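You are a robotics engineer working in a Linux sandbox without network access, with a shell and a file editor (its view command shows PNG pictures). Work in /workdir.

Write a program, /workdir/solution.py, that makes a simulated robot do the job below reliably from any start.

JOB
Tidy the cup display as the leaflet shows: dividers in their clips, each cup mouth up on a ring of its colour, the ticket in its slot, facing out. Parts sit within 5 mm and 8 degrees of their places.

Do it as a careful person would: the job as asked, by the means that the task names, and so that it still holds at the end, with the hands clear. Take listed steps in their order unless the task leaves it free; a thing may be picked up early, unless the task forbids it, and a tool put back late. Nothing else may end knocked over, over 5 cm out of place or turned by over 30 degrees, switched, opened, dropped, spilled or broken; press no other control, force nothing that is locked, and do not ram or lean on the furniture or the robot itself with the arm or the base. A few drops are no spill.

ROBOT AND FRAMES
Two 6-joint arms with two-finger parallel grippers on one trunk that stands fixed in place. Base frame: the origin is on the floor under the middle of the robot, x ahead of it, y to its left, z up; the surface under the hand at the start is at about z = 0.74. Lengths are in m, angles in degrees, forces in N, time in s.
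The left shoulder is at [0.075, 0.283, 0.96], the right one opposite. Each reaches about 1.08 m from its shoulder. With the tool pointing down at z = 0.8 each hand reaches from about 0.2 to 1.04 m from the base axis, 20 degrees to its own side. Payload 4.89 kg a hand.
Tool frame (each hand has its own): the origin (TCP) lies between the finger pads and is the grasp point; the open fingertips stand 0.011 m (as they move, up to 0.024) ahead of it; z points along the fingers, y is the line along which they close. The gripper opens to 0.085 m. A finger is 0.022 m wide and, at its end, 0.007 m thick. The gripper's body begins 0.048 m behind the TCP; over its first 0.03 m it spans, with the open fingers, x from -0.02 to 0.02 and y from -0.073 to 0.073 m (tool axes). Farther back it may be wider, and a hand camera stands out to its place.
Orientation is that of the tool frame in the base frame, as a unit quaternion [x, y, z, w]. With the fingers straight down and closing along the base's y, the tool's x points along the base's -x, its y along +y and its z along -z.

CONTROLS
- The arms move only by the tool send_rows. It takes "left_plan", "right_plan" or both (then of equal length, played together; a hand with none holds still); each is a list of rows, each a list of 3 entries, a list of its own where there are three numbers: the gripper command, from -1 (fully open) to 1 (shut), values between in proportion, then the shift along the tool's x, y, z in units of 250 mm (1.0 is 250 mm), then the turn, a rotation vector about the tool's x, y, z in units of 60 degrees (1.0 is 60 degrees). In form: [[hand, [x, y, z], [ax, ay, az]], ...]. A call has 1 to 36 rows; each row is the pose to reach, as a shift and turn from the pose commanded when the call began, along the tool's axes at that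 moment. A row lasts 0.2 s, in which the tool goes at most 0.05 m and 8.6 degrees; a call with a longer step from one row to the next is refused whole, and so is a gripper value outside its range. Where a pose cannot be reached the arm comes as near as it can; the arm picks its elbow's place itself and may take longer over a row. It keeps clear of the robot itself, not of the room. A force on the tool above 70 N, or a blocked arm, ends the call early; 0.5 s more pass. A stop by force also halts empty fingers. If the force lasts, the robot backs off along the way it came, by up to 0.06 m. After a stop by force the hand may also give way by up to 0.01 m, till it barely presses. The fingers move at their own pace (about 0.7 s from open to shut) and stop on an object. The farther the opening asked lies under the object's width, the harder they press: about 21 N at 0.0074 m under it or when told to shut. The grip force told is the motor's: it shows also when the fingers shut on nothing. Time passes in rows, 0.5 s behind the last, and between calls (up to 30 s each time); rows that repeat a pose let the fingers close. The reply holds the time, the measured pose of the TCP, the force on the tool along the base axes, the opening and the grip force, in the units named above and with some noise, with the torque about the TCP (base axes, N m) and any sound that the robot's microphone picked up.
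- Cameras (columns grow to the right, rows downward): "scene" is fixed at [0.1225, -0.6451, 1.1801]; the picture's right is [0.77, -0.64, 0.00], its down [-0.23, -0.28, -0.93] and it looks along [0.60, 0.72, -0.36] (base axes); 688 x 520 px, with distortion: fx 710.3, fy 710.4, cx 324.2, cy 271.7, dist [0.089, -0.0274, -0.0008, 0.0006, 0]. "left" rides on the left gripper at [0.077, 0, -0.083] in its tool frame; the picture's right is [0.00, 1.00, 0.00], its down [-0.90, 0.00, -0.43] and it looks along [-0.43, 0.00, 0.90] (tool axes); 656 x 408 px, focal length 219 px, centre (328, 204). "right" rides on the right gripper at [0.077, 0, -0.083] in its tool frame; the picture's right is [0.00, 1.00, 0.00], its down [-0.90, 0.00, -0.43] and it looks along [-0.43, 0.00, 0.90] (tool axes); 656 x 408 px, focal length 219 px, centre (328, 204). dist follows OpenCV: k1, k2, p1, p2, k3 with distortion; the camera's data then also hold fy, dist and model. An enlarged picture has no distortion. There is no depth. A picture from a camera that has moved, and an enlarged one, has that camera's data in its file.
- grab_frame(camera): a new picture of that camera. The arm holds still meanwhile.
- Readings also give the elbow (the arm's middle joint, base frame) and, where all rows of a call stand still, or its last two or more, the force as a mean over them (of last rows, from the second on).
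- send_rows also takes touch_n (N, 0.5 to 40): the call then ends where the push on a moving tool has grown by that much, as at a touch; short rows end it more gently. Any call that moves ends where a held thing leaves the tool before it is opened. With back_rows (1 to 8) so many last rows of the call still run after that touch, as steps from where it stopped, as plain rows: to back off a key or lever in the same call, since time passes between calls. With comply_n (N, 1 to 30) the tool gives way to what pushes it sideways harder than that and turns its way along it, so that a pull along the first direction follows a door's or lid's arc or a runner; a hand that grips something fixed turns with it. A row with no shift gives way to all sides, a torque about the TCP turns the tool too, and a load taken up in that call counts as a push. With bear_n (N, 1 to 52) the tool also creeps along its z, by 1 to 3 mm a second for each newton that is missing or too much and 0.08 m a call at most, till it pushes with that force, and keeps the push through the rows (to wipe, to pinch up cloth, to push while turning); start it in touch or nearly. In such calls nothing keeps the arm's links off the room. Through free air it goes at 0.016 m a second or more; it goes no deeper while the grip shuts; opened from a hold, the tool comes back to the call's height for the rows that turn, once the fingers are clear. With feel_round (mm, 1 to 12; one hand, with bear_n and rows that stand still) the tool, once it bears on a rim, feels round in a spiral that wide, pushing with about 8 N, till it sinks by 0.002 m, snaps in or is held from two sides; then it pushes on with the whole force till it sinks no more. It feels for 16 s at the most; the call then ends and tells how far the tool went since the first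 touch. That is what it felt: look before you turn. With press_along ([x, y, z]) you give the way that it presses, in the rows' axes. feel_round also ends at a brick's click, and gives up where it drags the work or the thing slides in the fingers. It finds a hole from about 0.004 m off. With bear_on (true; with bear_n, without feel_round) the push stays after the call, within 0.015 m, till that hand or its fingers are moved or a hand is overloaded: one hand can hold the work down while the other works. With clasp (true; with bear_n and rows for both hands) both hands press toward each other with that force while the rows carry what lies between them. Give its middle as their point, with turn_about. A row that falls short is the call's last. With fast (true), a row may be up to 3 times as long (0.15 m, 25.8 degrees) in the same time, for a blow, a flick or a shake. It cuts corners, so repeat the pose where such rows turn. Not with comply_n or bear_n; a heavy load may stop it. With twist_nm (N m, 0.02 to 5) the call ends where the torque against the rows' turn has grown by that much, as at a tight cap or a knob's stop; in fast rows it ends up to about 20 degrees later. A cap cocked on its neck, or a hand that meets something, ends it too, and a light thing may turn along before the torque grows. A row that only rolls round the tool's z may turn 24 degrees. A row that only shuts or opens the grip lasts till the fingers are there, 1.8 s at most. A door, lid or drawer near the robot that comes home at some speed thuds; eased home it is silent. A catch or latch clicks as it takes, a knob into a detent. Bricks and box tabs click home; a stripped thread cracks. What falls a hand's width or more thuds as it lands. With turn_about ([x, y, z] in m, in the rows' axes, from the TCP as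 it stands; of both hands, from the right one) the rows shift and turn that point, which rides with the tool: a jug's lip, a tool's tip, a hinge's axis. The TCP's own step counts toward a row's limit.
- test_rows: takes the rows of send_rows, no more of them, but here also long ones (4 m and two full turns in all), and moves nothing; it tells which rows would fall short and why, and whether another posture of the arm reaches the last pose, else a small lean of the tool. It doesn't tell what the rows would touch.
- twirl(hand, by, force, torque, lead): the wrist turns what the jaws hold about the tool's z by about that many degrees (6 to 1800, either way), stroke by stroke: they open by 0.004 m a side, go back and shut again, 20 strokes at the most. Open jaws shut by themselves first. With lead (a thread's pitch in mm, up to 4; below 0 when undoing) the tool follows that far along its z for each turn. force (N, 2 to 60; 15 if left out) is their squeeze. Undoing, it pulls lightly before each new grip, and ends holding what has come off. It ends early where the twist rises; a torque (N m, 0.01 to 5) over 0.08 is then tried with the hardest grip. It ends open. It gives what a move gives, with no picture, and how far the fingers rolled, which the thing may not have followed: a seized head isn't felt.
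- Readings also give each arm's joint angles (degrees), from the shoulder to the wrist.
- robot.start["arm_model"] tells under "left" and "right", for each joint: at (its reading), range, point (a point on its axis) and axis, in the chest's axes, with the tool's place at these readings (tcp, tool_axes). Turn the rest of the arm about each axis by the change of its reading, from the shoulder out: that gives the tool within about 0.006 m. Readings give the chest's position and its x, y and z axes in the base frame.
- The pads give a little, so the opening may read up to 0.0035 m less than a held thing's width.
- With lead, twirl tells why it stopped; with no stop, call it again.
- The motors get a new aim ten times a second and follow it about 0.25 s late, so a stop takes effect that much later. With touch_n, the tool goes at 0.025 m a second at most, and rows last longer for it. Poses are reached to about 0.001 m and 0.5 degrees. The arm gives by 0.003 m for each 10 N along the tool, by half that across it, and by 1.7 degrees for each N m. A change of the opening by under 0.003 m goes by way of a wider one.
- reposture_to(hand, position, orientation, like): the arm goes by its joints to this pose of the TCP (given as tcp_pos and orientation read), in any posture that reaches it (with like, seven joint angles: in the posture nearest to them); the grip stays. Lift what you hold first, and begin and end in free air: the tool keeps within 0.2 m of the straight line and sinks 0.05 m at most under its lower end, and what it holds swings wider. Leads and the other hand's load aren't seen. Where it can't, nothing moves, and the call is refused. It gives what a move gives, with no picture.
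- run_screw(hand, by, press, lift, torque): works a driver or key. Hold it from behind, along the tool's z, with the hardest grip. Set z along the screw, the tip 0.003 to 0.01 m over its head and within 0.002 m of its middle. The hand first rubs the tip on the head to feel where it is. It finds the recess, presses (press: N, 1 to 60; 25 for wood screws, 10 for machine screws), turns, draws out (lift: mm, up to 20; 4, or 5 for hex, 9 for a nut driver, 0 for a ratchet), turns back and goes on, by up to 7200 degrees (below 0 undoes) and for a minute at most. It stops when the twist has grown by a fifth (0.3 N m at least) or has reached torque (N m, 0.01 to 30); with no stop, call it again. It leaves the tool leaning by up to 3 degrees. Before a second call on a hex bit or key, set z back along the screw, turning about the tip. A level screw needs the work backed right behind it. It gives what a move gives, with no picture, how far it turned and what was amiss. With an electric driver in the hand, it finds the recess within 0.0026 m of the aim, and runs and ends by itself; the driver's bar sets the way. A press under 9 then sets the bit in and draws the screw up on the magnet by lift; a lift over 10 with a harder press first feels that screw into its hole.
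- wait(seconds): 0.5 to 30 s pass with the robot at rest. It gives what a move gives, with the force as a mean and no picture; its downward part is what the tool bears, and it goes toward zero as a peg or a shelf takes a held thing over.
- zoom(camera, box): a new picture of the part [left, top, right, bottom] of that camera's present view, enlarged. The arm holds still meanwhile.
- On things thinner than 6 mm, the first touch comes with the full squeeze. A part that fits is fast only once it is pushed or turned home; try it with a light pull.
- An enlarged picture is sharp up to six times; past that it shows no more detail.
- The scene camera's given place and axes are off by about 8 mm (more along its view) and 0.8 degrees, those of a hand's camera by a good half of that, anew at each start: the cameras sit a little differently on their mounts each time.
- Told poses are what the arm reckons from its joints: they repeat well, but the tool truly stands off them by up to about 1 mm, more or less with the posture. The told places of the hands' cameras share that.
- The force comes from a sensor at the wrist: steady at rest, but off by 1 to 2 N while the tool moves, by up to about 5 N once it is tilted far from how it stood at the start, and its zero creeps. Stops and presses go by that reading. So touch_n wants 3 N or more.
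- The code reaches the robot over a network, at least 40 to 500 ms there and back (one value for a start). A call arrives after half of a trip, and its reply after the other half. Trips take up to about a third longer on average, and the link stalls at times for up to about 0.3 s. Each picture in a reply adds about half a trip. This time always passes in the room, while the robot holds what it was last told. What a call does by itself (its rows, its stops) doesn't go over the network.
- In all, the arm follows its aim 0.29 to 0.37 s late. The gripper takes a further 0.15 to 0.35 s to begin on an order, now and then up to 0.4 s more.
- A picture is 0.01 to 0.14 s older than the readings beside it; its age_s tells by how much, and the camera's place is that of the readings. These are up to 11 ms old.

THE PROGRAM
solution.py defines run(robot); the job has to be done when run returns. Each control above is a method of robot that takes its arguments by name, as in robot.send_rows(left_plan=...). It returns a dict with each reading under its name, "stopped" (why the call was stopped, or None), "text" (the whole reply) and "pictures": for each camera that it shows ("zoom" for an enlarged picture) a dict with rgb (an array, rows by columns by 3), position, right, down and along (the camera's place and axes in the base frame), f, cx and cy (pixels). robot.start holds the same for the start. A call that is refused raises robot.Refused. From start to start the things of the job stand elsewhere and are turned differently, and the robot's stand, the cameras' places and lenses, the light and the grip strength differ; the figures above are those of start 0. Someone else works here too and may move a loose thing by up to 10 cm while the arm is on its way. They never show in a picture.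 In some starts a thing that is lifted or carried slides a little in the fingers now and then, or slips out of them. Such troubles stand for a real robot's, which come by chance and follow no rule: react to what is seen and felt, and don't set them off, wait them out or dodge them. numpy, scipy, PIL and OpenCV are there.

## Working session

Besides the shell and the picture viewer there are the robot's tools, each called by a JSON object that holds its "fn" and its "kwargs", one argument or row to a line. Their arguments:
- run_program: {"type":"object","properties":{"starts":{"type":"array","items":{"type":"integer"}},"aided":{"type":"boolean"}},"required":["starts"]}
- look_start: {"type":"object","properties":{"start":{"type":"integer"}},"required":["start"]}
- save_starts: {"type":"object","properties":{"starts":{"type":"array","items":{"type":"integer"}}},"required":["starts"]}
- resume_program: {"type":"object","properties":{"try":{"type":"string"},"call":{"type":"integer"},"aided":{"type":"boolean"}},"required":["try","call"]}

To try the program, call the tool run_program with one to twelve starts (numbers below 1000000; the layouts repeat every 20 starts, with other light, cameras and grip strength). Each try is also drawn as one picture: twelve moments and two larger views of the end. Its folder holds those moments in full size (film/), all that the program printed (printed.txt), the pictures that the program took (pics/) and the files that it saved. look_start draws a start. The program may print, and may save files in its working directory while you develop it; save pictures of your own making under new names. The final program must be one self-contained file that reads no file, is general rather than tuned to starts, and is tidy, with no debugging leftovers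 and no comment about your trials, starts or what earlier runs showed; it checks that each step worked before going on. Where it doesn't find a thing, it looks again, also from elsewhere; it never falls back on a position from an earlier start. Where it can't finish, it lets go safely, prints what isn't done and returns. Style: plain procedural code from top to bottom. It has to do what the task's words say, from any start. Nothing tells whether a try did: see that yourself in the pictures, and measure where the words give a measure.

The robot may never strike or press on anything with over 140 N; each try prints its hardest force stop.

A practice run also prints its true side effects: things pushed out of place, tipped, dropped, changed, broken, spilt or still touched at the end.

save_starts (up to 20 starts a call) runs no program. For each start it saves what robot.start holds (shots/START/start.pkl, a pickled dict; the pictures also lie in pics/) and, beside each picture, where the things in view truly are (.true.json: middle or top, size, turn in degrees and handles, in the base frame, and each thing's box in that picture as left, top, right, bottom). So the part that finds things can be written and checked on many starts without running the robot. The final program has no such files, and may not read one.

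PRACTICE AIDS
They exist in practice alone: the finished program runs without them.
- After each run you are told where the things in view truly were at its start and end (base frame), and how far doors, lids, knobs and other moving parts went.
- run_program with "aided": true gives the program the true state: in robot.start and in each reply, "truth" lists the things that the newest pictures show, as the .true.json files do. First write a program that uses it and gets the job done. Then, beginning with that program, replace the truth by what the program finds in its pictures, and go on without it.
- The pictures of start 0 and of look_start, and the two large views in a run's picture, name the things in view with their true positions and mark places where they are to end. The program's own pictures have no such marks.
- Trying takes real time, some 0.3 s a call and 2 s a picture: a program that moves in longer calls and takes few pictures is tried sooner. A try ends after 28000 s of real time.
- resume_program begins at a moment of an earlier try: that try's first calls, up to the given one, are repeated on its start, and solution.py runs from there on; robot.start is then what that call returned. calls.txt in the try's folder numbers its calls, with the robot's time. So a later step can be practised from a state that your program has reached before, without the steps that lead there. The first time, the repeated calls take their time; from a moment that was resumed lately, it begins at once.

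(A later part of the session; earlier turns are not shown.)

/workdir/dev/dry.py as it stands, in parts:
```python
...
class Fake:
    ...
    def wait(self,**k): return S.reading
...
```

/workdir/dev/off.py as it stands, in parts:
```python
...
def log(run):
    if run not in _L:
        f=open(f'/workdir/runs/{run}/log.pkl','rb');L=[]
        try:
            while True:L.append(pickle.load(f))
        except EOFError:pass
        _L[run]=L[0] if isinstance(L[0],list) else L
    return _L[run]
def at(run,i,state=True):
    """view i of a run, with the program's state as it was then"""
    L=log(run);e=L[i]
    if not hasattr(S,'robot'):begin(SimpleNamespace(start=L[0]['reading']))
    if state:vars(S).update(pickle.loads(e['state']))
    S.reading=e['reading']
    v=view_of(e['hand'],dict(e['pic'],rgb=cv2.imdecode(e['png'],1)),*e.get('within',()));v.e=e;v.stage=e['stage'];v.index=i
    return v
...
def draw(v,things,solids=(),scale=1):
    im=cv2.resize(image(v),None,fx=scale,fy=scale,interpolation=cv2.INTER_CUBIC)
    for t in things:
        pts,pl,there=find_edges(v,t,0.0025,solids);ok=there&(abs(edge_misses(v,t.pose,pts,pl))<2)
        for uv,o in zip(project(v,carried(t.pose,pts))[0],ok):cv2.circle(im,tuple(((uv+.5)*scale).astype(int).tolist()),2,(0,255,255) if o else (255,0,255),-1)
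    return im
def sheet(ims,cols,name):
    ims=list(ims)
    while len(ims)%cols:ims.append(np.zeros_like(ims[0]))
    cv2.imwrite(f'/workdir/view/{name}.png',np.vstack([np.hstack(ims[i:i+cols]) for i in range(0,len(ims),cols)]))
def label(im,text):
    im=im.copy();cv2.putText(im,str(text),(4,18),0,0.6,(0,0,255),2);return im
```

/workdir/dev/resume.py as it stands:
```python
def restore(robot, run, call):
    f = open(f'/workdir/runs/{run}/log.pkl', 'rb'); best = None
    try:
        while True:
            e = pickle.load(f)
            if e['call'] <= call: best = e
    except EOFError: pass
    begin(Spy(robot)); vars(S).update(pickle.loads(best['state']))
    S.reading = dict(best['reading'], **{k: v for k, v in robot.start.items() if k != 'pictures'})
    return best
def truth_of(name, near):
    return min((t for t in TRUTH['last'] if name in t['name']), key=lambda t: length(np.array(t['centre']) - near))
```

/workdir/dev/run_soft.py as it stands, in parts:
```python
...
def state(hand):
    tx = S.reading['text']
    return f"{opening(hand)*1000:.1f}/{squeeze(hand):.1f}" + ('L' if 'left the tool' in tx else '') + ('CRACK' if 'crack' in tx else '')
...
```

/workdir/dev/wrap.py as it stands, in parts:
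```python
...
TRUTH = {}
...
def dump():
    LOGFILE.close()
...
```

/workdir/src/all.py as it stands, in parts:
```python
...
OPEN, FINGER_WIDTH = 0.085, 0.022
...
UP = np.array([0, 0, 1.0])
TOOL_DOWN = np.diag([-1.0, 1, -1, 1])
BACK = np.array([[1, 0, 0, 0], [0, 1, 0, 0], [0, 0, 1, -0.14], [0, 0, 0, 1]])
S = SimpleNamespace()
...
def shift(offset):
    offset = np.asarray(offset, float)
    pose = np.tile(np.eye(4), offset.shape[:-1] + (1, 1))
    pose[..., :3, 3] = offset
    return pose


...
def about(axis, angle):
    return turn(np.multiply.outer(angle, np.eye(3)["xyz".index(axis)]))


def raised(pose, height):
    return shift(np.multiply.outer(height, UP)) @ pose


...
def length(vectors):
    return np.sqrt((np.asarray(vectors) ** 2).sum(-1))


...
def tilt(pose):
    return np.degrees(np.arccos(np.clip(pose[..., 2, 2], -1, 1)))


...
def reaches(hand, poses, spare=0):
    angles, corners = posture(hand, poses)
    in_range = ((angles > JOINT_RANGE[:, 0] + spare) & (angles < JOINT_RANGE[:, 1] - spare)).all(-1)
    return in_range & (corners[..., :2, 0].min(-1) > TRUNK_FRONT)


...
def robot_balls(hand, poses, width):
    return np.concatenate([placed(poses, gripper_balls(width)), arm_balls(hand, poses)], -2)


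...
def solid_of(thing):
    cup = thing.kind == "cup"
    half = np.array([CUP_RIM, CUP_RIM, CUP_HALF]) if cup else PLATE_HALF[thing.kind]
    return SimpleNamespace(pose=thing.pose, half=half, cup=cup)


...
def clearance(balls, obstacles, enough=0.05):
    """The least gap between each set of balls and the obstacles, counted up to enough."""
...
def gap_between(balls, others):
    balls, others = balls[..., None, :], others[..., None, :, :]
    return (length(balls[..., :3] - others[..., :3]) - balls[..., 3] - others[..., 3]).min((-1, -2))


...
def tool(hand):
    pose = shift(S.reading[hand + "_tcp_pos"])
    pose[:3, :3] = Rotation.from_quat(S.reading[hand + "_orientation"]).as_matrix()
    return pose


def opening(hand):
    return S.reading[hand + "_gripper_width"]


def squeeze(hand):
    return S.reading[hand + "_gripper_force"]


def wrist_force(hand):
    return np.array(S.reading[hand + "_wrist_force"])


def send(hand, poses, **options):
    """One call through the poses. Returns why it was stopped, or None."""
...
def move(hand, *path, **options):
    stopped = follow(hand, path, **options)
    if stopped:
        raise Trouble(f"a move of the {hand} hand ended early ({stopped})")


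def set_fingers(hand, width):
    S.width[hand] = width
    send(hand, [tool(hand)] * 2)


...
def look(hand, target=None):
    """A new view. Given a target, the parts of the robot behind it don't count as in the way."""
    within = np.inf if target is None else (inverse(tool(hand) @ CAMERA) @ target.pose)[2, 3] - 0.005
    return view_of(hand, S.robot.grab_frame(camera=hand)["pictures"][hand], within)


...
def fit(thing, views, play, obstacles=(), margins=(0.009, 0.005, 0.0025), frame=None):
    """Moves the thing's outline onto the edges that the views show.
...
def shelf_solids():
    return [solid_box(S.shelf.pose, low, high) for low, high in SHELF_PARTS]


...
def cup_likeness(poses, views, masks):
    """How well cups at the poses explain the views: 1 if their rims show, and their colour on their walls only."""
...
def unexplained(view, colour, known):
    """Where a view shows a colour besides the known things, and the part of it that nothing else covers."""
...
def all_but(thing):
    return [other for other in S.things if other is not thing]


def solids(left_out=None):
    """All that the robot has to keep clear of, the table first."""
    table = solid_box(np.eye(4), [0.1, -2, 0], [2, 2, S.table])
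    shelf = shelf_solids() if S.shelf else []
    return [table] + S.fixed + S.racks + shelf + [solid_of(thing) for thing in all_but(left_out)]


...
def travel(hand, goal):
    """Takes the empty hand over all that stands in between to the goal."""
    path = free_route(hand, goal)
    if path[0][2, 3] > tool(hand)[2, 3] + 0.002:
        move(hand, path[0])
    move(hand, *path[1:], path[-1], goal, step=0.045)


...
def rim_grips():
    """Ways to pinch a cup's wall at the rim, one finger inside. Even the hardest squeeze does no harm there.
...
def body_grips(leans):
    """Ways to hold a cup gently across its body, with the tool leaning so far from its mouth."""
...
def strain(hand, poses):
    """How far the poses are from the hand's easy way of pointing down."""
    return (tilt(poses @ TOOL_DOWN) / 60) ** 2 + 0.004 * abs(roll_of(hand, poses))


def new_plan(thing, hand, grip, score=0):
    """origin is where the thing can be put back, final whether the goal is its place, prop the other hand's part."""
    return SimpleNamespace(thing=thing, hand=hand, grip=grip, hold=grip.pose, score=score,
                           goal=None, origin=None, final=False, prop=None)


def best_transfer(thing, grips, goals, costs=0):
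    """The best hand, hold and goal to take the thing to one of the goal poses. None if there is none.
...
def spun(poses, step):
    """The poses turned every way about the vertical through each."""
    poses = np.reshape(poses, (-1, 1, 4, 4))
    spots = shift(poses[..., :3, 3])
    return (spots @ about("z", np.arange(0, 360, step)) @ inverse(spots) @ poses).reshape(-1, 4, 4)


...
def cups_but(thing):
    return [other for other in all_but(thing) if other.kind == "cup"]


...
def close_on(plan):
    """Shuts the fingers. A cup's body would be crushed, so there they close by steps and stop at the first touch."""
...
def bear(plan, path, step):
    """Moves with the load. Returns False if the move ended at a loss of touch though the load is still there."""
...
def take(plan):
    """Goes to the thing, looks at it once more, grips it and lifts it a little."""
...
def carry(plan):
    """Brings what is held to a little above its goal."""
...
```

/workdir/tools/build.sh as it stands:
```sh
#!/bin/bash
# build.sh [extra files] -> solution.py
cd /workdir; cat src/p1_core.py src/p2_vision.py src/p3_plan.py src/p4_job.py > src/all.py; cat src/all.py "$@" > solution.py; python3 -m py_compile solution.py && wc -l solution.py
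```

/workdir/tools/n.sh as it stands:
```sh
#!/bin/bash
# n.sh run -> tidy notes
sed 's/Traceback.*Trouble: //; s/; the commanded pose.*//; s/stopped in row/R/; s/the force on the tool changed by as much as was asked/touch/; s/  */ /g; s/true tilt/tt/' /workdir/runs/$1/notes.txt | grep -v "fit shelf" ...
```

```bash
cd /workdir; cat runs/043_start123/printed.txt | cut -c1-600; tools/n.sh 043_start123 400 | cut -c1-900 | head -20; cat > dev/run_part.py <<'EOF'
def pair_truth(tag, hand='left'):
    look(hand)
    cups = [t for t in TRUTH['last'] if 'paper cup' in t['name'] and length(np.array(t['centre'])[:2] - tool(A)[:2, 3]) < 0.07 and (t['centre'][2] > 0.79 or length(np.array(t['centre'])[:2] - SPOT[:2]) < 0.02)]
    print(tag, [(t['name'][:5], np.round(np.array(t['centre']) * 1000).tolist(), t['tilt']) for t in cups], 'F', wrist_force('left'), wrist_force('right'), opening('left'), opening('right'), squeeze('right'))
A = 'left'; SPOT = np.array([0.642, 0.154, 0])
def run(robot):
    restore(robot, '043_start123', 12); S.width = dict(left=0.02, right=OPEN); S.holding = None
    look('left')
    t = truth_of('orange', np.array([0.642, 0.154, 0.79]))
    low = min(cups_but(None), key=lambda c: length(c.pose[:2, 3] - SPOT[:2]) + (c.colour != 'green'))
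    S.things = [c for c in S.things if c is low or c.pose[2, 3] < 0.8 or c.kind != 'cup']
    top = SimpleNamespace(kind='cup', colour='orange', pose=shift(t['centre'])); S.things.append(top)
    print(t['centre'], low.pose[:3, 3])
    grips = [g for g in rim_grips() if g.cost == 5]
    plan = best_transfer(top, grips, spun(shift([0.5, 0.0, S.table + 0.25]), 10))
    print(plan.hand)
    global check_scene
    check_scene = lambda *a: None
    take(plan); pair_truth('lifted')
    S.things = all_but(low)
    S.robot.wait(seconds=10); pair_truth('waited')
    up = raised(tool(A), 0.1); move(A, up); pair_truth('up')
    for k in range(2):
        send(A, [raised(up, z) for z in (-0.08, 0.06, -0.08, 0.06, -0.08, 0.06, -0.08, 0.06, 0, 0)], fast=True); pair_truth('shaken')
    send(A, [up @ about('x', a) for a in (12, -12, 12, -12, 12, -12, 12, -12, 0, 0)], fast=True); pair_truth('rocked')
    carry(plan); pair_truth('held out')
    B = 'right'
    low.pose = top.pose @ shift(-0.018 * UP)
    best = None
    for g in body_grips([90, 100, 112]):
        for spin in range(0, 360, 10):
            hold = about('z', spin) @ g.pose; pose = low.pose @ hold
            ways = pose @ np.array([np.eye(4), BACK])
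            if reaches(B, ways, 8).all():
                gap = gap_between(robot_balls(B, pose, g.open), robot_balls(A, tool(A), 0.005))
                cl = clearance(robot_balls(B, ways, g.open), [solids()[0]] + S.fixed + shelf_solids()).min()
                sc = min(gap, 0.03) * 200 + min(cl, 0.03) * 100 - g.cost - strain(B, pose)
                if best is None or sc > best[0]: best = (sc, gap, cl, g, hold, spin)
    print(best[:3], best[5], tilt(best[3].pose @ TOOL_DOWN))
    g, hold = best[3:5]
    pb = new_plan(low, B, g); pb.hold = hold
    S.width[B] = g.open
    travel(B, low.pose @ hold @ BACK)
    pair_truth('B there', B)
    move(B, low.pose @ hold, step=0.02)
    close_on(pb); pair_truth('closed', B)
    print('under', g.span - S.width[B])
    base = tool(A)
    for z in (0.001, 0.002, 0.003, 0.005, 0.008, 0.012):
        send(A, [raised(base, z)] * 2); S.reading = S.robot.wait(seconds=0.5); pair_truth(f'pull {z}', B)
    dump()
EOF
tools/build.sh dev/wrap.py dev/spies.py dev/resume.py dev/run_part.py
```

```text
[('orange paper cup', [0.642, 0.154, 0.789], 0), ('green paper cup', [0.642, 0.154, 0.771], 0)]
[c0 v-1 t90] == TAKE orange cup left lean 6 final 1 goal [0.642 0.16 0.847] tilt 0 score -0.0 at [496.9 389.7 772.2] tilt 0.0 | err [0.9 0.7 1.2] tt 0 yaw 15.0
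[c3 v0 t98] fit cup seen 0.90/91 moved [-0.6 -0.2 0. ] 0.0
[c7 v0 t105] gripped 0.0048 25.1 under 0
[c55 v21 t206] STOCK False 11 [('divider', [0.666, -0.345, 0.791], 0), ('divider', [0.665, -0.3, 0.791], 0), ('ticket', [0.645, -0.39, 0.768], 1), ('green cup', [0.552, -0.231, 0.766], 83), ('green cup', [0.828, 0.274, 0.766], 83), ('green cup', [0.643, 0.154, 0.772], 0), ('orange cup', [0.752, -0.221, 0.766], 83), ('orange cup', [0.735, 0.159, 0.766], 83), ('blue cup', [0.511, 0.151, 0.766], 83),
2215 solution.py
```

{"fn": "resume_program", "kwargs": {
  "try": "043_start123",
  "call": 54,
  "aided": true
}}

```text
start 123: the program ran to its end; ended at 220 s after 75 calls; force stops 0; side effects: rows orange is still touched; picture: runs/046_start123/film.png
truly, at the start (base frame, m): cup display shelf middle [0.609, -0.034, 0.766], turned -87.0 degrees; shelf divider middle [0.665, -0.3, 0.791], turned 0.0 degrees; shelf divider middle [0.665, -0.345, 0.791], turned 0.0 degrees; cup price ticket middle [0.645, -0.39, 0.767], turned -180.0 degrees; blue paper cup middle [0.512, 0.151, 0.765], turned -87.0 degrees; orange paper cup middle [0.496, 0.389, 0.771], turned 15.0 degrees; green paper cup middle [0.642, 0.16, 0.771], turned -52.0 degrees; blue paper cup middle [0.614, 0.297, 0.765], turned -129.0 degrees; orange paper cup middle [0.735, 0.16, 0.765], turned 2.0 degrees; green paper cup middle [0.829, 0.275, 0.765], turned -100.0 degrees; green paper cup middle [0.552, -0.231, 0.765], turned -112.0 degrees; blue paper cup middle [0.657, -0.22, 0.771], turned -20.0 degrees; orange paper cup middle [0.753, -0.221, 0.765], turned 93.0 degrees; name plate middle [0.555, -0.56, 0.764], turned -90.0 degrees; top rail middle [0.645, -0.59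, 0.758], turned -90.0 degrees; figure cassette middle [0.74, -0.59, 0.796], turned -90.0 degrees
truly, at the end (base frame, m): cup display shelf middle [0.609, -0.034, 0.766], turned -87.0 degrees; shelf divider middle [0.665, -0.3, 0.791], turned 0.0 degrees; shelf divider middle [0.665, -0.345, 0.791], turned 0.0 degrees; cup price ticket middle [0.645, -0.39, 0.767], turned -180.0 degrees; blue paper cup middle [0.512, 0.151, 0.765], turned -87.0 degrees; orange paper cup middle [0.499, 0.0, 1.022], turned -39.0 degrees; green paper cup middle [0.432, -0.003, 0.765], turned -87.0 degrees; blue paper cup middle [0.614, 0.297, 0.765], turned -129.0 degrees; orange paper cup middle [0.735, 0.16, 0.765], turned 2.0 degrees; green paper cup middle [0.829, 0.275, 0.765], turned -100.0 degrees; green paper cup middle [0.552, -0.231, 0.765], turned -112.0 degrees; blue paper cup middle [0.657, -0.22, 0.771], turned -20.0 degrees; orange paper cup middle [0.753, -0.221, 0.765], turned 93.0 degrees; cup display leaflet middle [0.914, -0.016, 0.873], turned -89.0 degrees
[0.642, 0.154, 0.789] [0.6424 0.1602 0.7722]
left
lifted [('orang', [642.0, 154.0, 808.0], 1), ('green', [642.0, 154.0, 791.0], 1)] F [-0.2 -0.3 -1.4] [ 0.2 -0.5  0.1] 0.0044 0.0853 0.1
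waited [('orang', [642.0, 154.0, 808.0], 1), ('green', [642.0, 154.0, 791.0], 1)] F [-0.2 -0.3 -1.4] [ 0.2 -0.5  0.1] 0.0044 0.0853 0.1
up [('orang', [642.0, 153.0, 908.0], 1), ('green', [642.0, 153.0, 891.0], 1)] F [ 0.2 -0.3 -0.4] [0.3 0.3 0.4] 0.0044 0.0853 0.1
shaken [('orang', [643.0, 155.0, 908.0], 1), ('green', [643.0, 154.0, 891.0], 1)] F [-1.1  0.1  0.3] [ 0.2 -0.4  0. ] 0.0044 0.0853 0.0
shaken [('orang', [642.0, 154.0, 908.0], 1), ('green', [642.0, 154.0, 891.0], 1)] F [ 0.2 -0.5  1. ] [-0.6 -0.3  0.2] 0.0044 0.0853 0.0
rocked [('orang', [642.0, 154.0, 907.0], 1), ('green', [642.0, 154.0, 890.0], 1)] F [-0.7 -1.  -0.1] [-0.1 -0.2 -0.4] 0.0044 0.0853 0.1
held out [('orang', [499.0, 1.0, 1010.0], 1), ('green', [499.0, 1.0, 993.0], 1)] F [-0.2  0.5 -0.3] [ 0.5 -0.2 -0.1] 0.0044 0.0853 0.0
(np.float64(4.5879175690840865), np.float64(0.02366049343240427), np.float64(0.05)) 340 89.99999999999999
B there [('orang', [500.0, 1.0, 1010.0], 1)] F [-0.4 -0.1 -0.3] [-2.2 -1.4 -1.5] 0.0044 0.0672 0.1
closed [('orang', [499.0, 1.0, 1010.0], 1)] F [-1.3 -0.7 -0.2] [-1.8 -1.  -1.5] 0.0044 0.0484 3.0
under 0.003500000000000003
pull 0.001 [('orang', [499.0, 1.0, 1010.0], 1)] F [-1.2 -0.9 -0.4] [-1.9 -1.  -1.7] 0.0044 0.0484 2.4
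pull 0.002 [('orang', [499.0, 1.0, 1012.0], 1)] F [-0.9  0.  -2.8] [-2.9 -1.4  0.2] 0.0044 0.048 3.0
pull 0.003 [('orang', [499.0, 1.0, 1014.0], 1)] F [-1.  -0.1  0.6] [-2.8 -0.9 -2.7] 0.0044 0.0476 1.3
pull 0.005 [('orang', [499.0, 1.0, 1014.0], 1)] F [-0.7 -0.2 -1.9] [-2.6 -1.2 -0.9] 0.0044 0.0476 1.3
pull 0.008 [('orang', [499.0, 1.0, 1018.0], 1)] F [-0.9  0.1 -0.5] [-2.5 -1.4 -1.8] 0.0044 0.0467 0.2
pull 0.012 [('orang', [499.0, 0.0, 1022.0], 2)] F [ 0.4 -0.8 -1. ] [-2.8 -1.2 -1.8] 0.0044 0.0467 0.1
```

```bash
cd /workdir; tools/n.sh 046_start123 260; tail -n +54 runs/046_start123/calls.txt | head -50 | tr '\n' ';'
```

```text
[c1 v0 t113] == TAKE orange cup left lean 6 final 1 goal [0.5 0. 0.991] tilt 0 score -6.8 at [642. 154. 789.] tilt 0.0 | err [0. 0. 0.] tt 0 yaw -19.0
[c3 v1 t116] fit cup seen 0.84/76 moved [ 0.8 -0.2 0. ] 0.0
[c7 v1 t124] gripped 0.0044 23.6 under 0
[c64 v12 t208] !! R 2 (right hand): the held thing left the tool
54 113.4 s grab_frame;55 113.7 s grab_frame;56 115.8 s send_rows;57 116.0 s grab_frame;58 117.3 s send_rows;59 120.2 s send_rows;60 122.1 s send_rows;61 123.6 s send_rows;62 123.8 s grab_frame;63 134.7 s wait;64 134.9 s grab_frame;65 136.6 s send_rows;66 136.8 s grab_frame;67 139.8 s send_rows;68 140.1 s grab_frame;69 143.1 s send_rows;70 143.3 s grab_frame;71 146.4 s send_rows;72 146.6 s grab_frame;73 147.8 s send_rows;74 150.7 s send_rows;75 150.9 s grab_frame;76 156.1 s send_rows;77 156.3 s grab_frame;78 158.7 s send_rows;79 160.6 s send_rows;80 161.8 s wait;81 163.0 s wait;82 164.2 s wait;83 166.2 s send_rows;84 167.4 s wait;85 168.6 s wait;86 169.8 s wait;87 171.9 s send_rows;88 173.1 s wait;89 174.3 s wait;90 175.5 s wait;91 177.5 s send_rows;92 178.7 s wait;93 179.9 s wait;94 181.1 s wait;95 182.4 s send_rows;96 183.6 s wait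;97 184.8 s wait;98 186.0 s wait;99 188.0 s send_rows;100 189.2 s wait;101 190.4 s wait;102 191.6 s wait;103 192.9 s send_rows;
```

View /workdir/runs/046_start123/film.png

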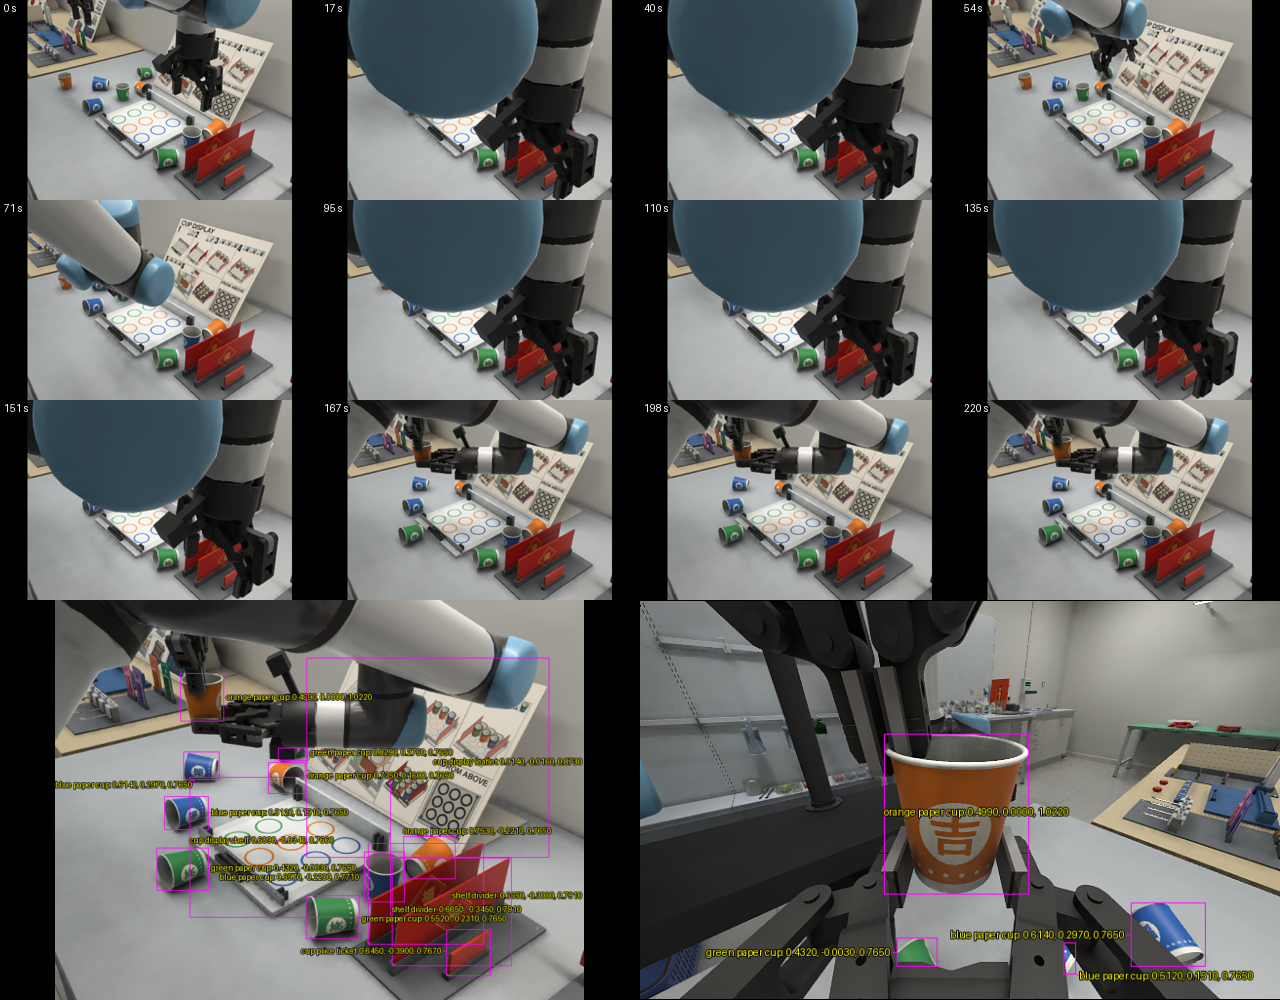

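```bash
cd /workdir; python3 - <<'EOF'
s=open('dev/run_part.py').read()
i=s.index("    take(plan); pair_truth('lifted')")
s=s[:i]+'''    take(plan); pair_truth('lifted')
    S.things = all_but(low)
    move(A, raised(tool(A), -0.012))
    for k in range(12):
        S.reading = S.robot.wait(seconds=10); pair_truth(f'waited {S.reading["time"]}')
    dump()
'''
open('dev/run_part2.py','w').write(s)
EOF
tools/build.sh dev/wrap.py dev/spies.py dev/resume.py dev/run_part2.py; ls runs/046_start123/film runs/046_start123/pics | tr '\n' ' '
```

```text
2188 solution.py
runs/046_start123/film: 00_0s.png 01_17s.png 02_40s.png 03_54s.png 04_71s.png 05_95s.png 06_110s.png 07_135s.png 08_151s.png 09_167s.png 10_198s.png 11_220s.png  runs/046_start123/pics: 069_left.json 069_left.png 070_left.json 070_left.png 072_left.json 072_left.png 079_left.json 079_left.png 082_left.json 082_left.png 084_left.json 084_left.png 086_left.json 086_left.png 089_left.json 089_left.png 091_left.json 091_left.png 095_left.json 095_left.png 097_right.json 097_right.png 136_right.json 136_right.png 139_right.json 139_right.png 142_right.json 142_right.png 146_right.json 146_right.png 149_right.json 149_right.png 152_right.json 152_right.png 155_right.json 155_right.png 
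```

{"fn": "resume_program", "kwargs": {
  "try": "043_start123",
  "call": 54,
  "aided": true
}}

```text
start 123: the program ran to its end; ended at 258 s after 33 calls; force stops 0; side effects: rows orange is still touched; picture: runs/047_start123/film.png
truly, at the start (base frame, m): cup display shelf middle [0.609, -0.034, 0.766], turned -87.0 degrees; shelf divider middle [0.665, -0.3, 0.791], turned 0.0 degrees; shelf divider middle [0.665, -0.345, 0.791], turned 0.0 degrees; cup price ticket middle [0.645, -0.39, 0.767], turned -180.0 degrees; blue paper cup middle [0.512, 0.151, 0.765], turned -87.0 degrees; orange paper cup middle [0.496, 0.389, 0.771], turned 15.0 degrees; green paper cup middle [0.642, 0.16, 0.771], turned -52.0 degrees; blue paper cup middle [0.614, 0.297, 0.765], turned -129.0 degrees; orange paper cup middle [0.735, 0.16, 0.765], turned 2.0 degrees; green paper cup middle [0.829, 0.275, 0.765], turned -100.0 degrees; green paper cup middle [0.552, -0.231, 0.765], turned -112.0 degrees; blue paper cup middle [0.657, -0.22, 0.771], turned -20.0 degrees; orange paper cup middle [0.753, -0.221, 0.765], turned 93.0 degrees; name plate middle [0.555, -0.56, 0.764], turned -90.0 degrees; top rail middle [0.645, -0.59, 0.758], turned -90.0 degrees; figure cassette middle [0.74, -0.59, 0.796], turned -90.0 degrees
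truly, at the end (base frame, m): cup display shelf middle [0.609, -0.034, 0.766], turned -87.0 degrees; shelf divider middle [0.665, -0.3, 0.791], turned 0.0 degrees; shelf divider middle [0.665, -0.345, 0.791], turned 0.0 degrees; cup price ticket middle [0.645, -0.39, 0.767], turned -180.0 degrees; blue paper cup middle [0.512, 0.151, 0.765], turned -87.0 degrees; orange paper cup middle [0.642, 0.153, 0.796], turned -19.0 degrees; green paper cup middle [0.642, 0.152, 0.771], turned -64.0 degrees; blue paper cup middle [0.614, 0.297, 0.765], turned -129.0 degrees; orange paper cup middle [0.735, 0.16, 0.765], turned 2.0 degrees; green paper cup middle [0.829, 0.275, 0.765], turned -100.0 degrees; green paper cup middle [0.552, -0.231, 0.765], turned -112.0 degrees; blue paper cup middle [0.657, -0.22, 0.771], turned -20.0 degrees; orange paper cup middle [0.753, -0.221, 0.765], turned 93.0 degrees; name plate middle [0.555, -0.56, 0.764], turned -90.0 degrees; cup display leaflet middle [0.914, -0.016, 0.873], turned -89.0 degrees; square pole middle [0.555, -0.68, 0.788], turned -90.0 degrees
[0.642, 0.154, 0.789] [0.6424 0.1602 0.7722]
left
lifted [('orang', [642.0, 153.0, 809.0], 1), ('green', [642.0, 153.0, 792.0], 1)] F [ 0.  -0.2 -1.3] [ 0.1 -0.4  0.2] 0.0044 0.0853 0.1
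waited 135.6 [('orang', [642.0, 153.0, 796.0], 1), ('green', [642.0, 152.0, 771.0], 0)] F [-0.2 -0.3  0.9] [ 0.8 -0.6  0.2] 0.0044 0.0853 0.1
waited 146.8 [('orang', [642.0, 153.0, 796.0], 1), ('green', [642.0, 152.0, 771.0], 0)] F [-0.1 -0.4  0.4] [ 0.5 -0.3  0.2] 0.0044 0.0853 0.1
waited 157.9 [('orang', [642.0, 153.0, 796.0], 1), ('green', [642.0, 152.0, 771.0], 0)] F [ 0.  -0.9  0.6] [ 0.7 -0.6  0. ] 0.0044 0.0853 0.1
waited 169.1 [('orang', [642.0, 153.0, 796.0], 1), ('green', [642.0, 152.0, 771.0], 0)] F [-0.5 -0.6 -0.5] [ 0.7 -0.3  0. ] 0.0044 0.0853 0.0
waited 180.2 [('orang', [642.0, 153.0, 796.0], 1), ('green', [642.0, 152.0, 771.0], 0)] F [-0.6 -0.3 -0.8] [ 0.8 -0.2  0. ] 0.0044 0.0853 0.0
waited 191.4 [('orang', [642.0, 153.0, 796.0], 1), ('green', [642.0, 152.0, 771.0], 0)] F [-0.4 -0.6 -0.6] [ 0.4 -0.4  0.4] 0.0044 0.0853 0.1
waited 202.5 [('orang', [642.0, 153.0, 796.0], 1), ('green', [642.0, 152.0, 771.0], 0)] F [-0.9 -0.5  0.3] [ 0.4 -0.7  0. ] 0.0044 0.0853 0.1
waited 213.6 [('orang', [642.0, 153.0, 796.0], 1), ('green', [642.0, 152.0, 771.0], 0)] F [-1.  -0.2  0. ] [ 0.2 -0.8 -0.2] 0.0044 0.0853 0.0
waited 224.7 [('orang', [642.0, 153.0, 796.0], 1), ('green', [642.0, 152.0, 771.0], 0)] F [-1.1 -0.7 -0.7] [-0.1 -0.5  0. ] 0.0044 0.0853 0.0
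waited 235.8 [('orang', [642.0, 153.0, 796.0], 1), ('green', [642.0, 152.0, 771.0], 0)] F [-0.8 -0.2 -0.1] [-0.6 -0.4 -0.1] 0.0044 0.0853 0.1
waited 246.9 [('orang', [642.0, 153.0, 796.0], 1), ('green', [642.0, 152.0, 771.0], 0)] F [-0.4 -0.4 -1. ] [-0.1 -0.4 -0.1] 0.0044 0.0853 0.1
waited 258.0 [('orang', [642.0, 153.0, 796.0], 1), ('green', [642.0, 152.0, 771.0], 0)] F [-1.2 -0.6 -0.6] [-0.3 -0.5  0. ] 0.0044 0.0853 0.1
```

```bash
cd /workdir; python3 - <<'EOF'
s=open('dev/run_part.py').read()
i=s.index("    take(plan); pair_truth('lifted')")
s=s[:i]+'''    def state():
        look(A)
        ts = {t['name'][:1]: t for t in TRUTH['last'] if 'paper cup' in t['name'] and length(np.array(t['centre'])[:2] - SPOT[:2]) < 0.03}
        return ts
    for trial in range(5):
        take(plan); t0 = S.reading['time']; out = []
        for k in range(14):
            ts = state(); d = round((ts['o']['centre'][2] - ts['g']['centre'][2]) * 1000)
            out.append(f"{S.reading['time'] - t0:.0f}s:{d}/{ts['g']['yaw'] - ts['o']['yaw']:.0f}")
            if d > 24: break
            S.reading = S.robot.wait(seconds=1 + k)
        print(trial, ' '.join(out))
        if d <= 24: break
        low.pose = shift(ts['g']['centre'])
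        plan.goal = shift(low.pose[:3, 3] + [0.001 * trial, 0, 0.095 + 0.01 * (trial % 2)] - top.pose[:3, 3]) @ top.pose
        bear(plan, [raised(tool(A), 0.06), plan.goal @ plan.hold], 0.02)
        set_fingers(A, 0.012); S.holding = None
        move(A, raised(tool(A), 0.03)); ts = state()
        print('   nest', ts['o']['centre'], ts['o']['tilt'], ts['g']['centre'], ts['g']['tilt'])
        top.pose = shift(ts['o']['centre']); low.pose = shift(ts['g']['centre'])
        plan = best_transfer(top, grips, spun(shift([0.5, 0.1, S.table + 0.25]), 10))
        if plan.hand != A: break
    dump()
'''
open('dev/run_part2.py','w').write(s)
EOF
tools/build.sh dev/wrap.py dev/spies.py dev/resume.py dev/run_part2.py
```

```text
2205 solution.py
```

{"fn": "resume_program", "kwargs": {
  "try": "043_start123",
  "call": 54,
  "aided": true
}}

```text
start 123: the program crashed; ended at 152 s after 31 calls; force stops 0; side effects: none; picture: runs/048_start123/film.png
truly, at the start (base frame, m): cup display shelf middle [0.609, -0.034, 0.766], turned -87.0 degrees; shelf divider middle [0.665, -0.3, 0.791], turned 0.0 degrees; shelf divider middle [0.665, -0.345, 0.791], turned 0.0 degrees; cup price ticket middle [0.645, -0.39, 0.767], turned -180.0 degrees; blue paper cup middle [0.512, 0.151, 0.765], turned -87.0 degrees; orange paper cup middle [0.496, 0.389, 0.771], turned 15.0 degrees; green paper cup middle [0.642, 0.16, 0.771], turned -52.0 degrees; blue paper cup middle [0.614, 0.297, 0.765], turned -129.0 degrees; orange paper cup middle [0.735, 0.16, 0.765], turned 2.0 degrees; green paper cup middle [0.829, 0.275, 0.765], turned -100.0 degrees; green paper cup middle [0.552, -0.231, 0.765], turned -112.0 degrees; blue paper cup middle [0.657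, -0.22, 0.771], turned -20.0 degrees; orange paper cup middle [0.753, -0.221, 0.765], turned 93.0 degrees; name plate middle [0.555, -0.56, 0.764], turned -90.0 degrees; top rail middle [0.645, -0.59, 0.758], turned -90.0 degrees; figure cassette middle [0.74, -0.59, 0.796], turned -90.0 degrees
truly, at the end (base frame, m): cup display shelf middle [0.609, -0.034, 0.766], turned -87.0 degrees; shelf divider middle [0.665, -0.3, 0.791], turned 0.0 degrees; shelf divider middle [0.665, -0.345, 0.791], turned 0.0 degrees; cup price ticket middle [0.645, -0.39, 0.767], turned -180.0 degrees; blue paper cup middle [0.512, 0.151, 0.765], turned -87.0 degrees; orange paper cup middle [0.645, 0.152, 0.819], turned -19.0 degrees; green paper cup middle [0.641, 0.145, 0.771], turned -62.0 degrees; blue paper cup middle [0.614, 0.297, 0.765], turned -129.0 degrees; orange paper cup middle [0.735, 0.16, 0.765], turned 2.0 degrees; green paper cup middle [0.829, 0.275, 0.765], turned -100.0 degrees; green paper cup middle [0.552, -0.231, 0.765], turned -112.0 degrees; blue paper cup middle [0.657, -0.22, 0.771], turned -20.0 degrees; orange paper cup middle [0.753, -0.221, 0.765], turned 93.0 degrees; name plate middle [0.555, -0.56, 0.764], turned -90.0 degrees; square pole middle [0.555, -0.68, 0.788], turned -90.0 degrees; cup display leaflet middle [0.914, -0.016, 0.873], turned -89.0 degrees
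[0.642, 0.154, 0.789] [0.6424 0.1602 0.7722]
left
0 0s:17/-45 2s:37/-45
   nest [0.644, 0.152, 0.789] 0 [0.644, 0.152, 0.771] 0
1 0s:17/-45 2s:17/-45 5s:37/-45
   nest [0.645, 0.152, 0.819] 32 [0.641, 0.145, 0.771] 0
Traceback (most recent call last):
  File "solution.py", line 2188, in run
    take(plan); t0 = S.reading['time']; out = []
    ~~~~^^^^^^
  File "solution.py", line 2124, in g
    r = f(*a, **k)
  File "solution.py", line 1673, in take
    raise lose(thing, "is not where it was")
<run_path>.Trouble: the orange cup is not where it was
```

```bash
cd /workdir; cat dev/off.py; cat tools/sub.py
```

```text
import sys,pickle,json,time,glob
sys.path.insert(0,'/workdir/src')
import all as A
from all import *
np.set_printoptions(precision=3,suppress=True,linewidth=190)
_L={}
def log(run):
    if run not in _L:
        f=open(f'/workdir/runs/{run}/log.pkl','rb');L=[]
        try:
            while True:L.append(pickle.load(f))
        except EOFError:pass
        _L[run]=L[0] if isinstance(L[0],list) else L
    return _L[run]
def at(run,i,state=True):
    """view i of a run, with the program's state as it was then"""
    L=log(run);e=L[i]
    if not hasattr(S,'robot'):begin(SimpleNamespace(start=L[0]['reading']))
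    if state:vars(S).update(pickle.loads(e['state']))
    S.reading=e['reading']
    v=view_of(e['hand'],dict(e['pic'],rgb=cv2.imdecode(e['png'],1)),*e.get('within',()));v.e=e;v.stage=e['stage'];v.index=i
    return v
def load(run,upto=None,mounts=False):
    L=log(run)[:upto]
    begin(SimpleNamespace(start=L[0]['reading']));V=[]
    for e in L:
        S.reading=e['reading'];v=view_of(e['hand'],dict(e['pic'],rgb=cv2.imdecode(e['png'],1)));v.e=e;v.stage=e['stage'];V.append(v)
    if mounts:S.mount=L[-1]['mount']
    return V
def truths(V):
    return list({(t['name'],tuple(t['centre'])):t for v in V for t in v.e['truth'] or []}.values())
def calibrated(run):
    V=load(run);near=[v for v in V if v.stage=='shelf']
    S.shelf=next(s for s in map(search_shelf,near) if s);calibrate(near);face_shelf(near)
    return [v for v in V if v.stage]
def image(v):return cv2.imdecode(v.e['png'],1)[:,:,::-1].copy()
def draw(v,things,solids=(),scale=1):
    im=cv2.resize(image(v),None,fx=scale,fy=scale,interpolation=cv2.INTER_CUBIC)
    for t in things:
        pts,pl,there=find_edges(v,t,0.0025,solids);ok=there&(abs(edge_misses(v,t.pose,pts,pl))<2)
        for uv,o in zip(project(v,carried(t.pose,pts))[0],ok):cv2.circle(im,tuple(((uv+.5)*scale).astype(int).tolist()),2,(0,255,255) if o else (255,0,255),-1)
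    return im
def sheet(ims,cols,name):
    ims=list(ims)
    while len(ims)%cols:ims.append(np.zeros_like(ims[0]))
    cv2.imwrite(f'/workdir/view/{name}.png',np.vstack([np.hstack(ims[i:i+cols]) for i in range(0,len(ims),cols)]))
def label(im,text):
    im=im.copy();cv2.putText(im,str(text),(4,18),0,0.6,(0,0,255),2);return im
def sub(path, old, new, count=1):
    s=open(path).read(); assert s.count(old)>=1, (path, old); open(path,'w').write(s.replace(old,new,count))
P1,P2,P3,P4=['/workdir/src/'+n for n in ('p1_core.py','p2_vision.py','p3_plan.py','p4_job.py')]
```

```bash
cd /workdir; cat > dev/t42.py <<'EOF'
from off import *
ims=[]
for run,idx in (('048_start123',range(1,11)),('047_start123',(2,3))):
    L=log(run)
    for i in idx:
        if i>=len(L): break
        v=at(run,i)
        if not S.holding: continue
        ts={t['name'][:1]:t for t in v.e['truth'] if 'paper cup' in t['name'] and length(np.array(t['centre'])[:2]-[0.642,0.154])<0.03}
        top=S.holding.thing
        low=min([c for c in cups_but(top)],key=lambda c:length(c.pose[:2,3]-top.pose[:2,3]),default=None)
        low=SimpleNamespace(kind='cup',colour='green',pose=shift([*top.pose[:2,3],0.772]))
        up=top.pose[2,3]-0.790
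        r=[fit(SimpleNamespace(kind='cup',colour='green',pose=raised(low.pose,h)),[v],[0.002,0.002,0,0,0,0],[solid_of(top)]+shelf_solids(),margins=(0.004,0.0025)) for h in (0,up)]
        print(run,i,ts['o']['centre'][2],ts['g']['centre'][2],round(up,4),[(round(x.seen,2),x.expected) for x in r])
        ims.append(label(draw(v,r[:1],[solid_of(top)],2)[150:650,350:950],f"{run[:3]} {i} {ts['g']['centre'][2]}"))
sheet(ims[:6],3,'nest1')
EOF
cd dev && python3 t42.py
```

```text
048_start123 2 0.808 0.791 0.0186 [(np.float64(0.67), 11), (np.float64(0.53), 8)]
048_start123 3 0.808 0.771 0.0186 [(np.float64(0.83), 23), (np.float64(0.5), 26)]
048_start123 6 0.808 0.791 0.0186 [(np.float64(0.8), 12), (np.float64(0.53), 8)]
048_start123 7 0.808 0.791 0.0186 [(np.float64(0.8), 12), (np.float64(0.67), 10)]
048_start123 8 0.808 0.771 0.0186 [(np.float64(0.96), 27), (np.float64(0.24), 17)]
047_start123 2 0.809 0.792 0.019 [(np.float64(0.87), 13), (np.float64(0.6), 9)]
047_start123 3 0.796 0.771 0.019 [(np.float64(0.93), 29), (np.float64(0.22), 23)]
```

View /workdir/view/nest1.png

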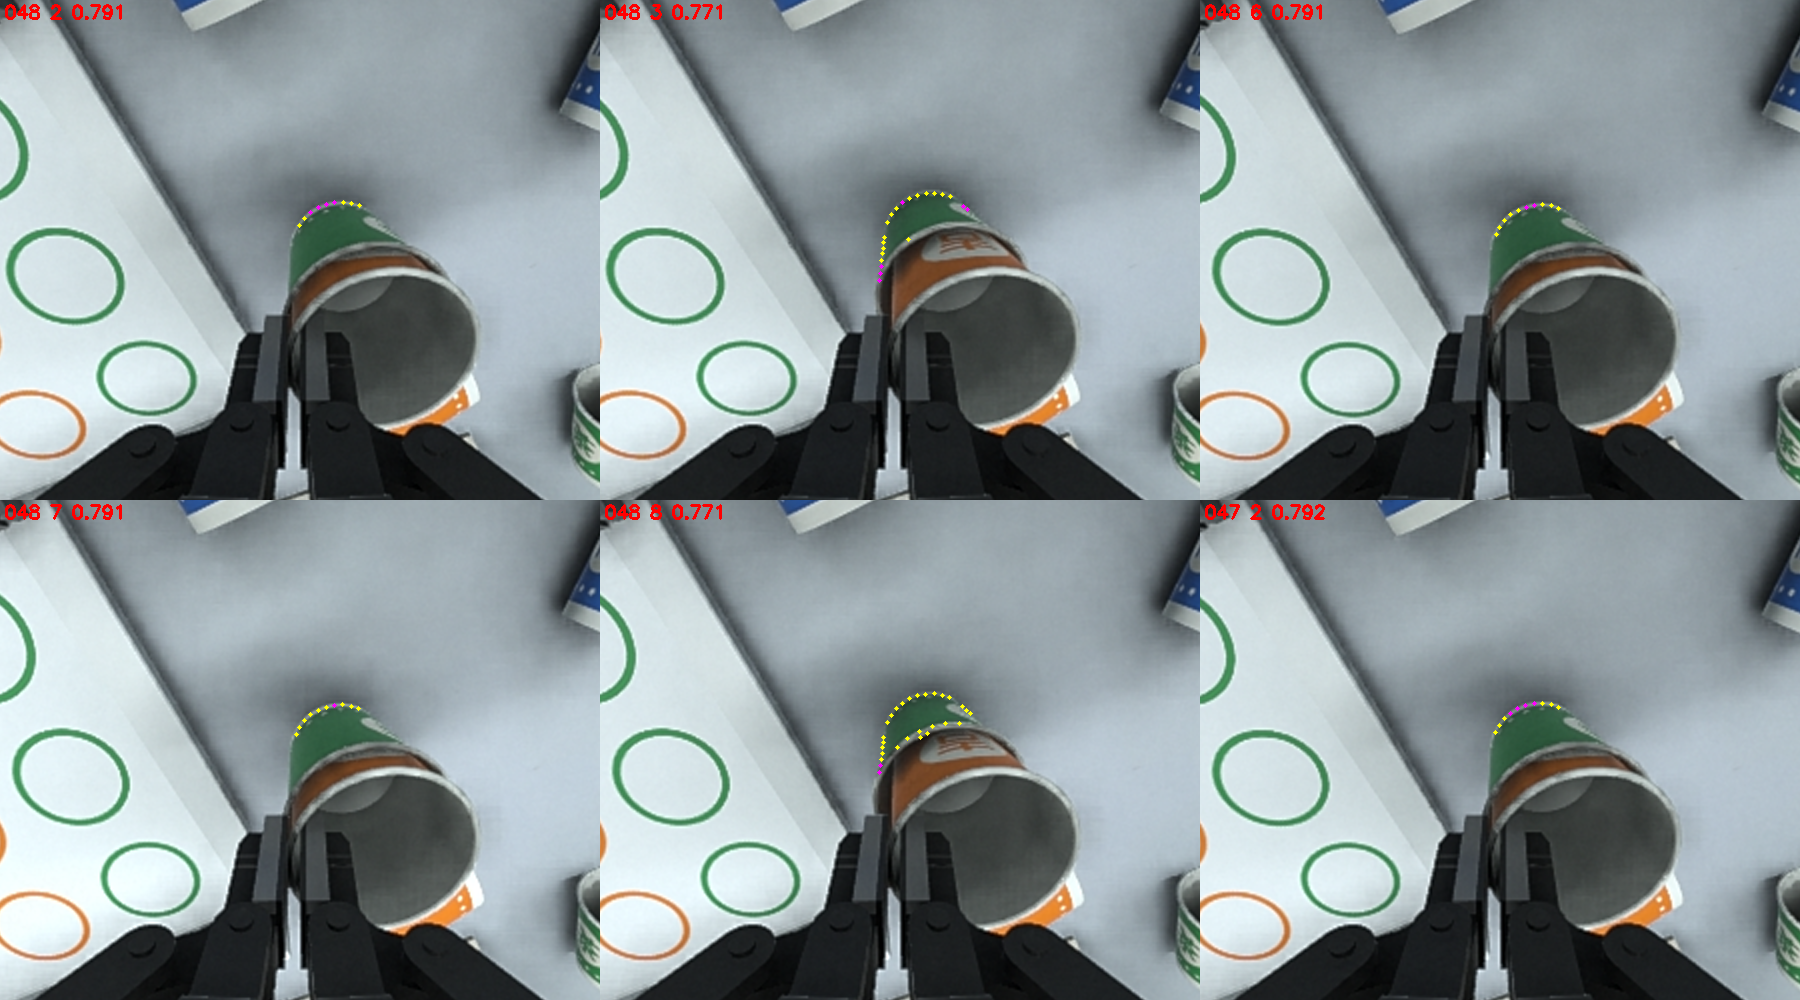

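```bash
cd /workdir; cat > dev/t42.py <<'EOF'
from off import *
for run,idx in (('048_start123',range(1,11)),('047_start123',(2,3))):
    L=log(run)
    for i in idx:
        if i>=len(L): break
        v=at(run,i)
        if not S.holding: continue
        ts={t['name'][:1]:t for t in v.e['truth'] if 'paper cup' in t['name'] and length(np.array(t['centre'])[:2]-[0.642,0.154])<0.03}
        top=S.holding.thing
        up=top.pose[2,3]-0.790
        out=[]
        for d in ([0,0],[0.0015,0],[-0.0015,0],[0,0.0015],[0,-0.0015]):
            low=SimpleNamespace(kind='cup',colour='green',pose=shift([*(top.pose[:2,3]+d),0.772]))
            P=raised(low.pose,np.array([0,up]))
            r=[fit(SimpleNamespace(kind='cup',colour='green',pose=p),[v],np.zeros(6),margins=(0.003,)) for p in P]
            lk=cup_likeness(P,[v],[unexplained(v,'green',[top])])
            z=fit(low,[v],[0.001,0.001,0.02,0,0,0],margins=(0.009,0.005,0.0025))
            out.append(f"{r[0].seen:.2f}/{r[1].seen:.2f} L{lk[0]:.2f}/{lk[1]:.2f} z{(z.pose[2,3]-0.772)*1000:.0f}")
        print(run[:3],i,ts['g']['centre'][2],' | '.join(out))
EOF
cd dev && python3 t42.py
```

```text
048 2 0.791 0.07/0.62 L0.09/0.45 z19 | 0.20/0.33 L0.09/0.34 z18 | 0.04/0.28 L0.14/0.41 z20 | 0.19/0.47 L0.12/0.40 z19 | 0.19/0.38 L0.14/0.47 z19
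048 3 0.771 0.52/0.13 L0.26/0.38 z3 | 0.49/0.11 L0.18/0.31 z1 | 0.18/0.10 L0.25/0.35 z4 | 0.19/0.12 L0.20/0.22 z3 | 0.48/0.09 L0.21/0.28 z3
048 6 0.791 0.09/0.54 L0.09/0.45 z18 | 0.25/0.25 L0.12/0.44 z17 | 0.09/0.38 L0.14/0.44 z20 | 0.19/0.47 L0.11/0.33 z19 | 0.19/0.45 L0.14/0.41 z18
048 7 0.791 0.07/0.57 L0.09/0.45 z20 | 0.31/0.27 L0.12/0.34 z19 | 0.07/0.41 L0.14/0.44 z21 | 0.20/0.51 L0.11/0.33 z21 | 0.20/0.41 L0.14/0.47 z20
048 8 0.771 0.52/0.12 L0.20/0.38 z3 | 0.38/0.20 L0.11/0.38 z1 | 0.15/0.06 L0.20/0.40 z5 | 0.26/0.11 L0.20/0.28 z3 | 0.63/0.07 L0.15/0.34 z3
047 2 0.792 0.19/0.57 L0.14/0.40 z21 | 0.23/0.23 L0.12/0.30 z19 | 0.09/0.42 L0.09/0.41 z22 | 0.18/0.35 L0.16/0.42 z21 | 0.20/0.48 L0.14/0.41 z21
047 3 0.771 0.56/0.04 L0.31/0.17 z1 | 0.28/0.12 L0.34/0.34 z-0 | 0.38/0.07 L0.25/0.29 z4 | 0.30/0.07 L0.28/0.23 z1 | 0.47/0.10 L0.28/0.25 z1
```

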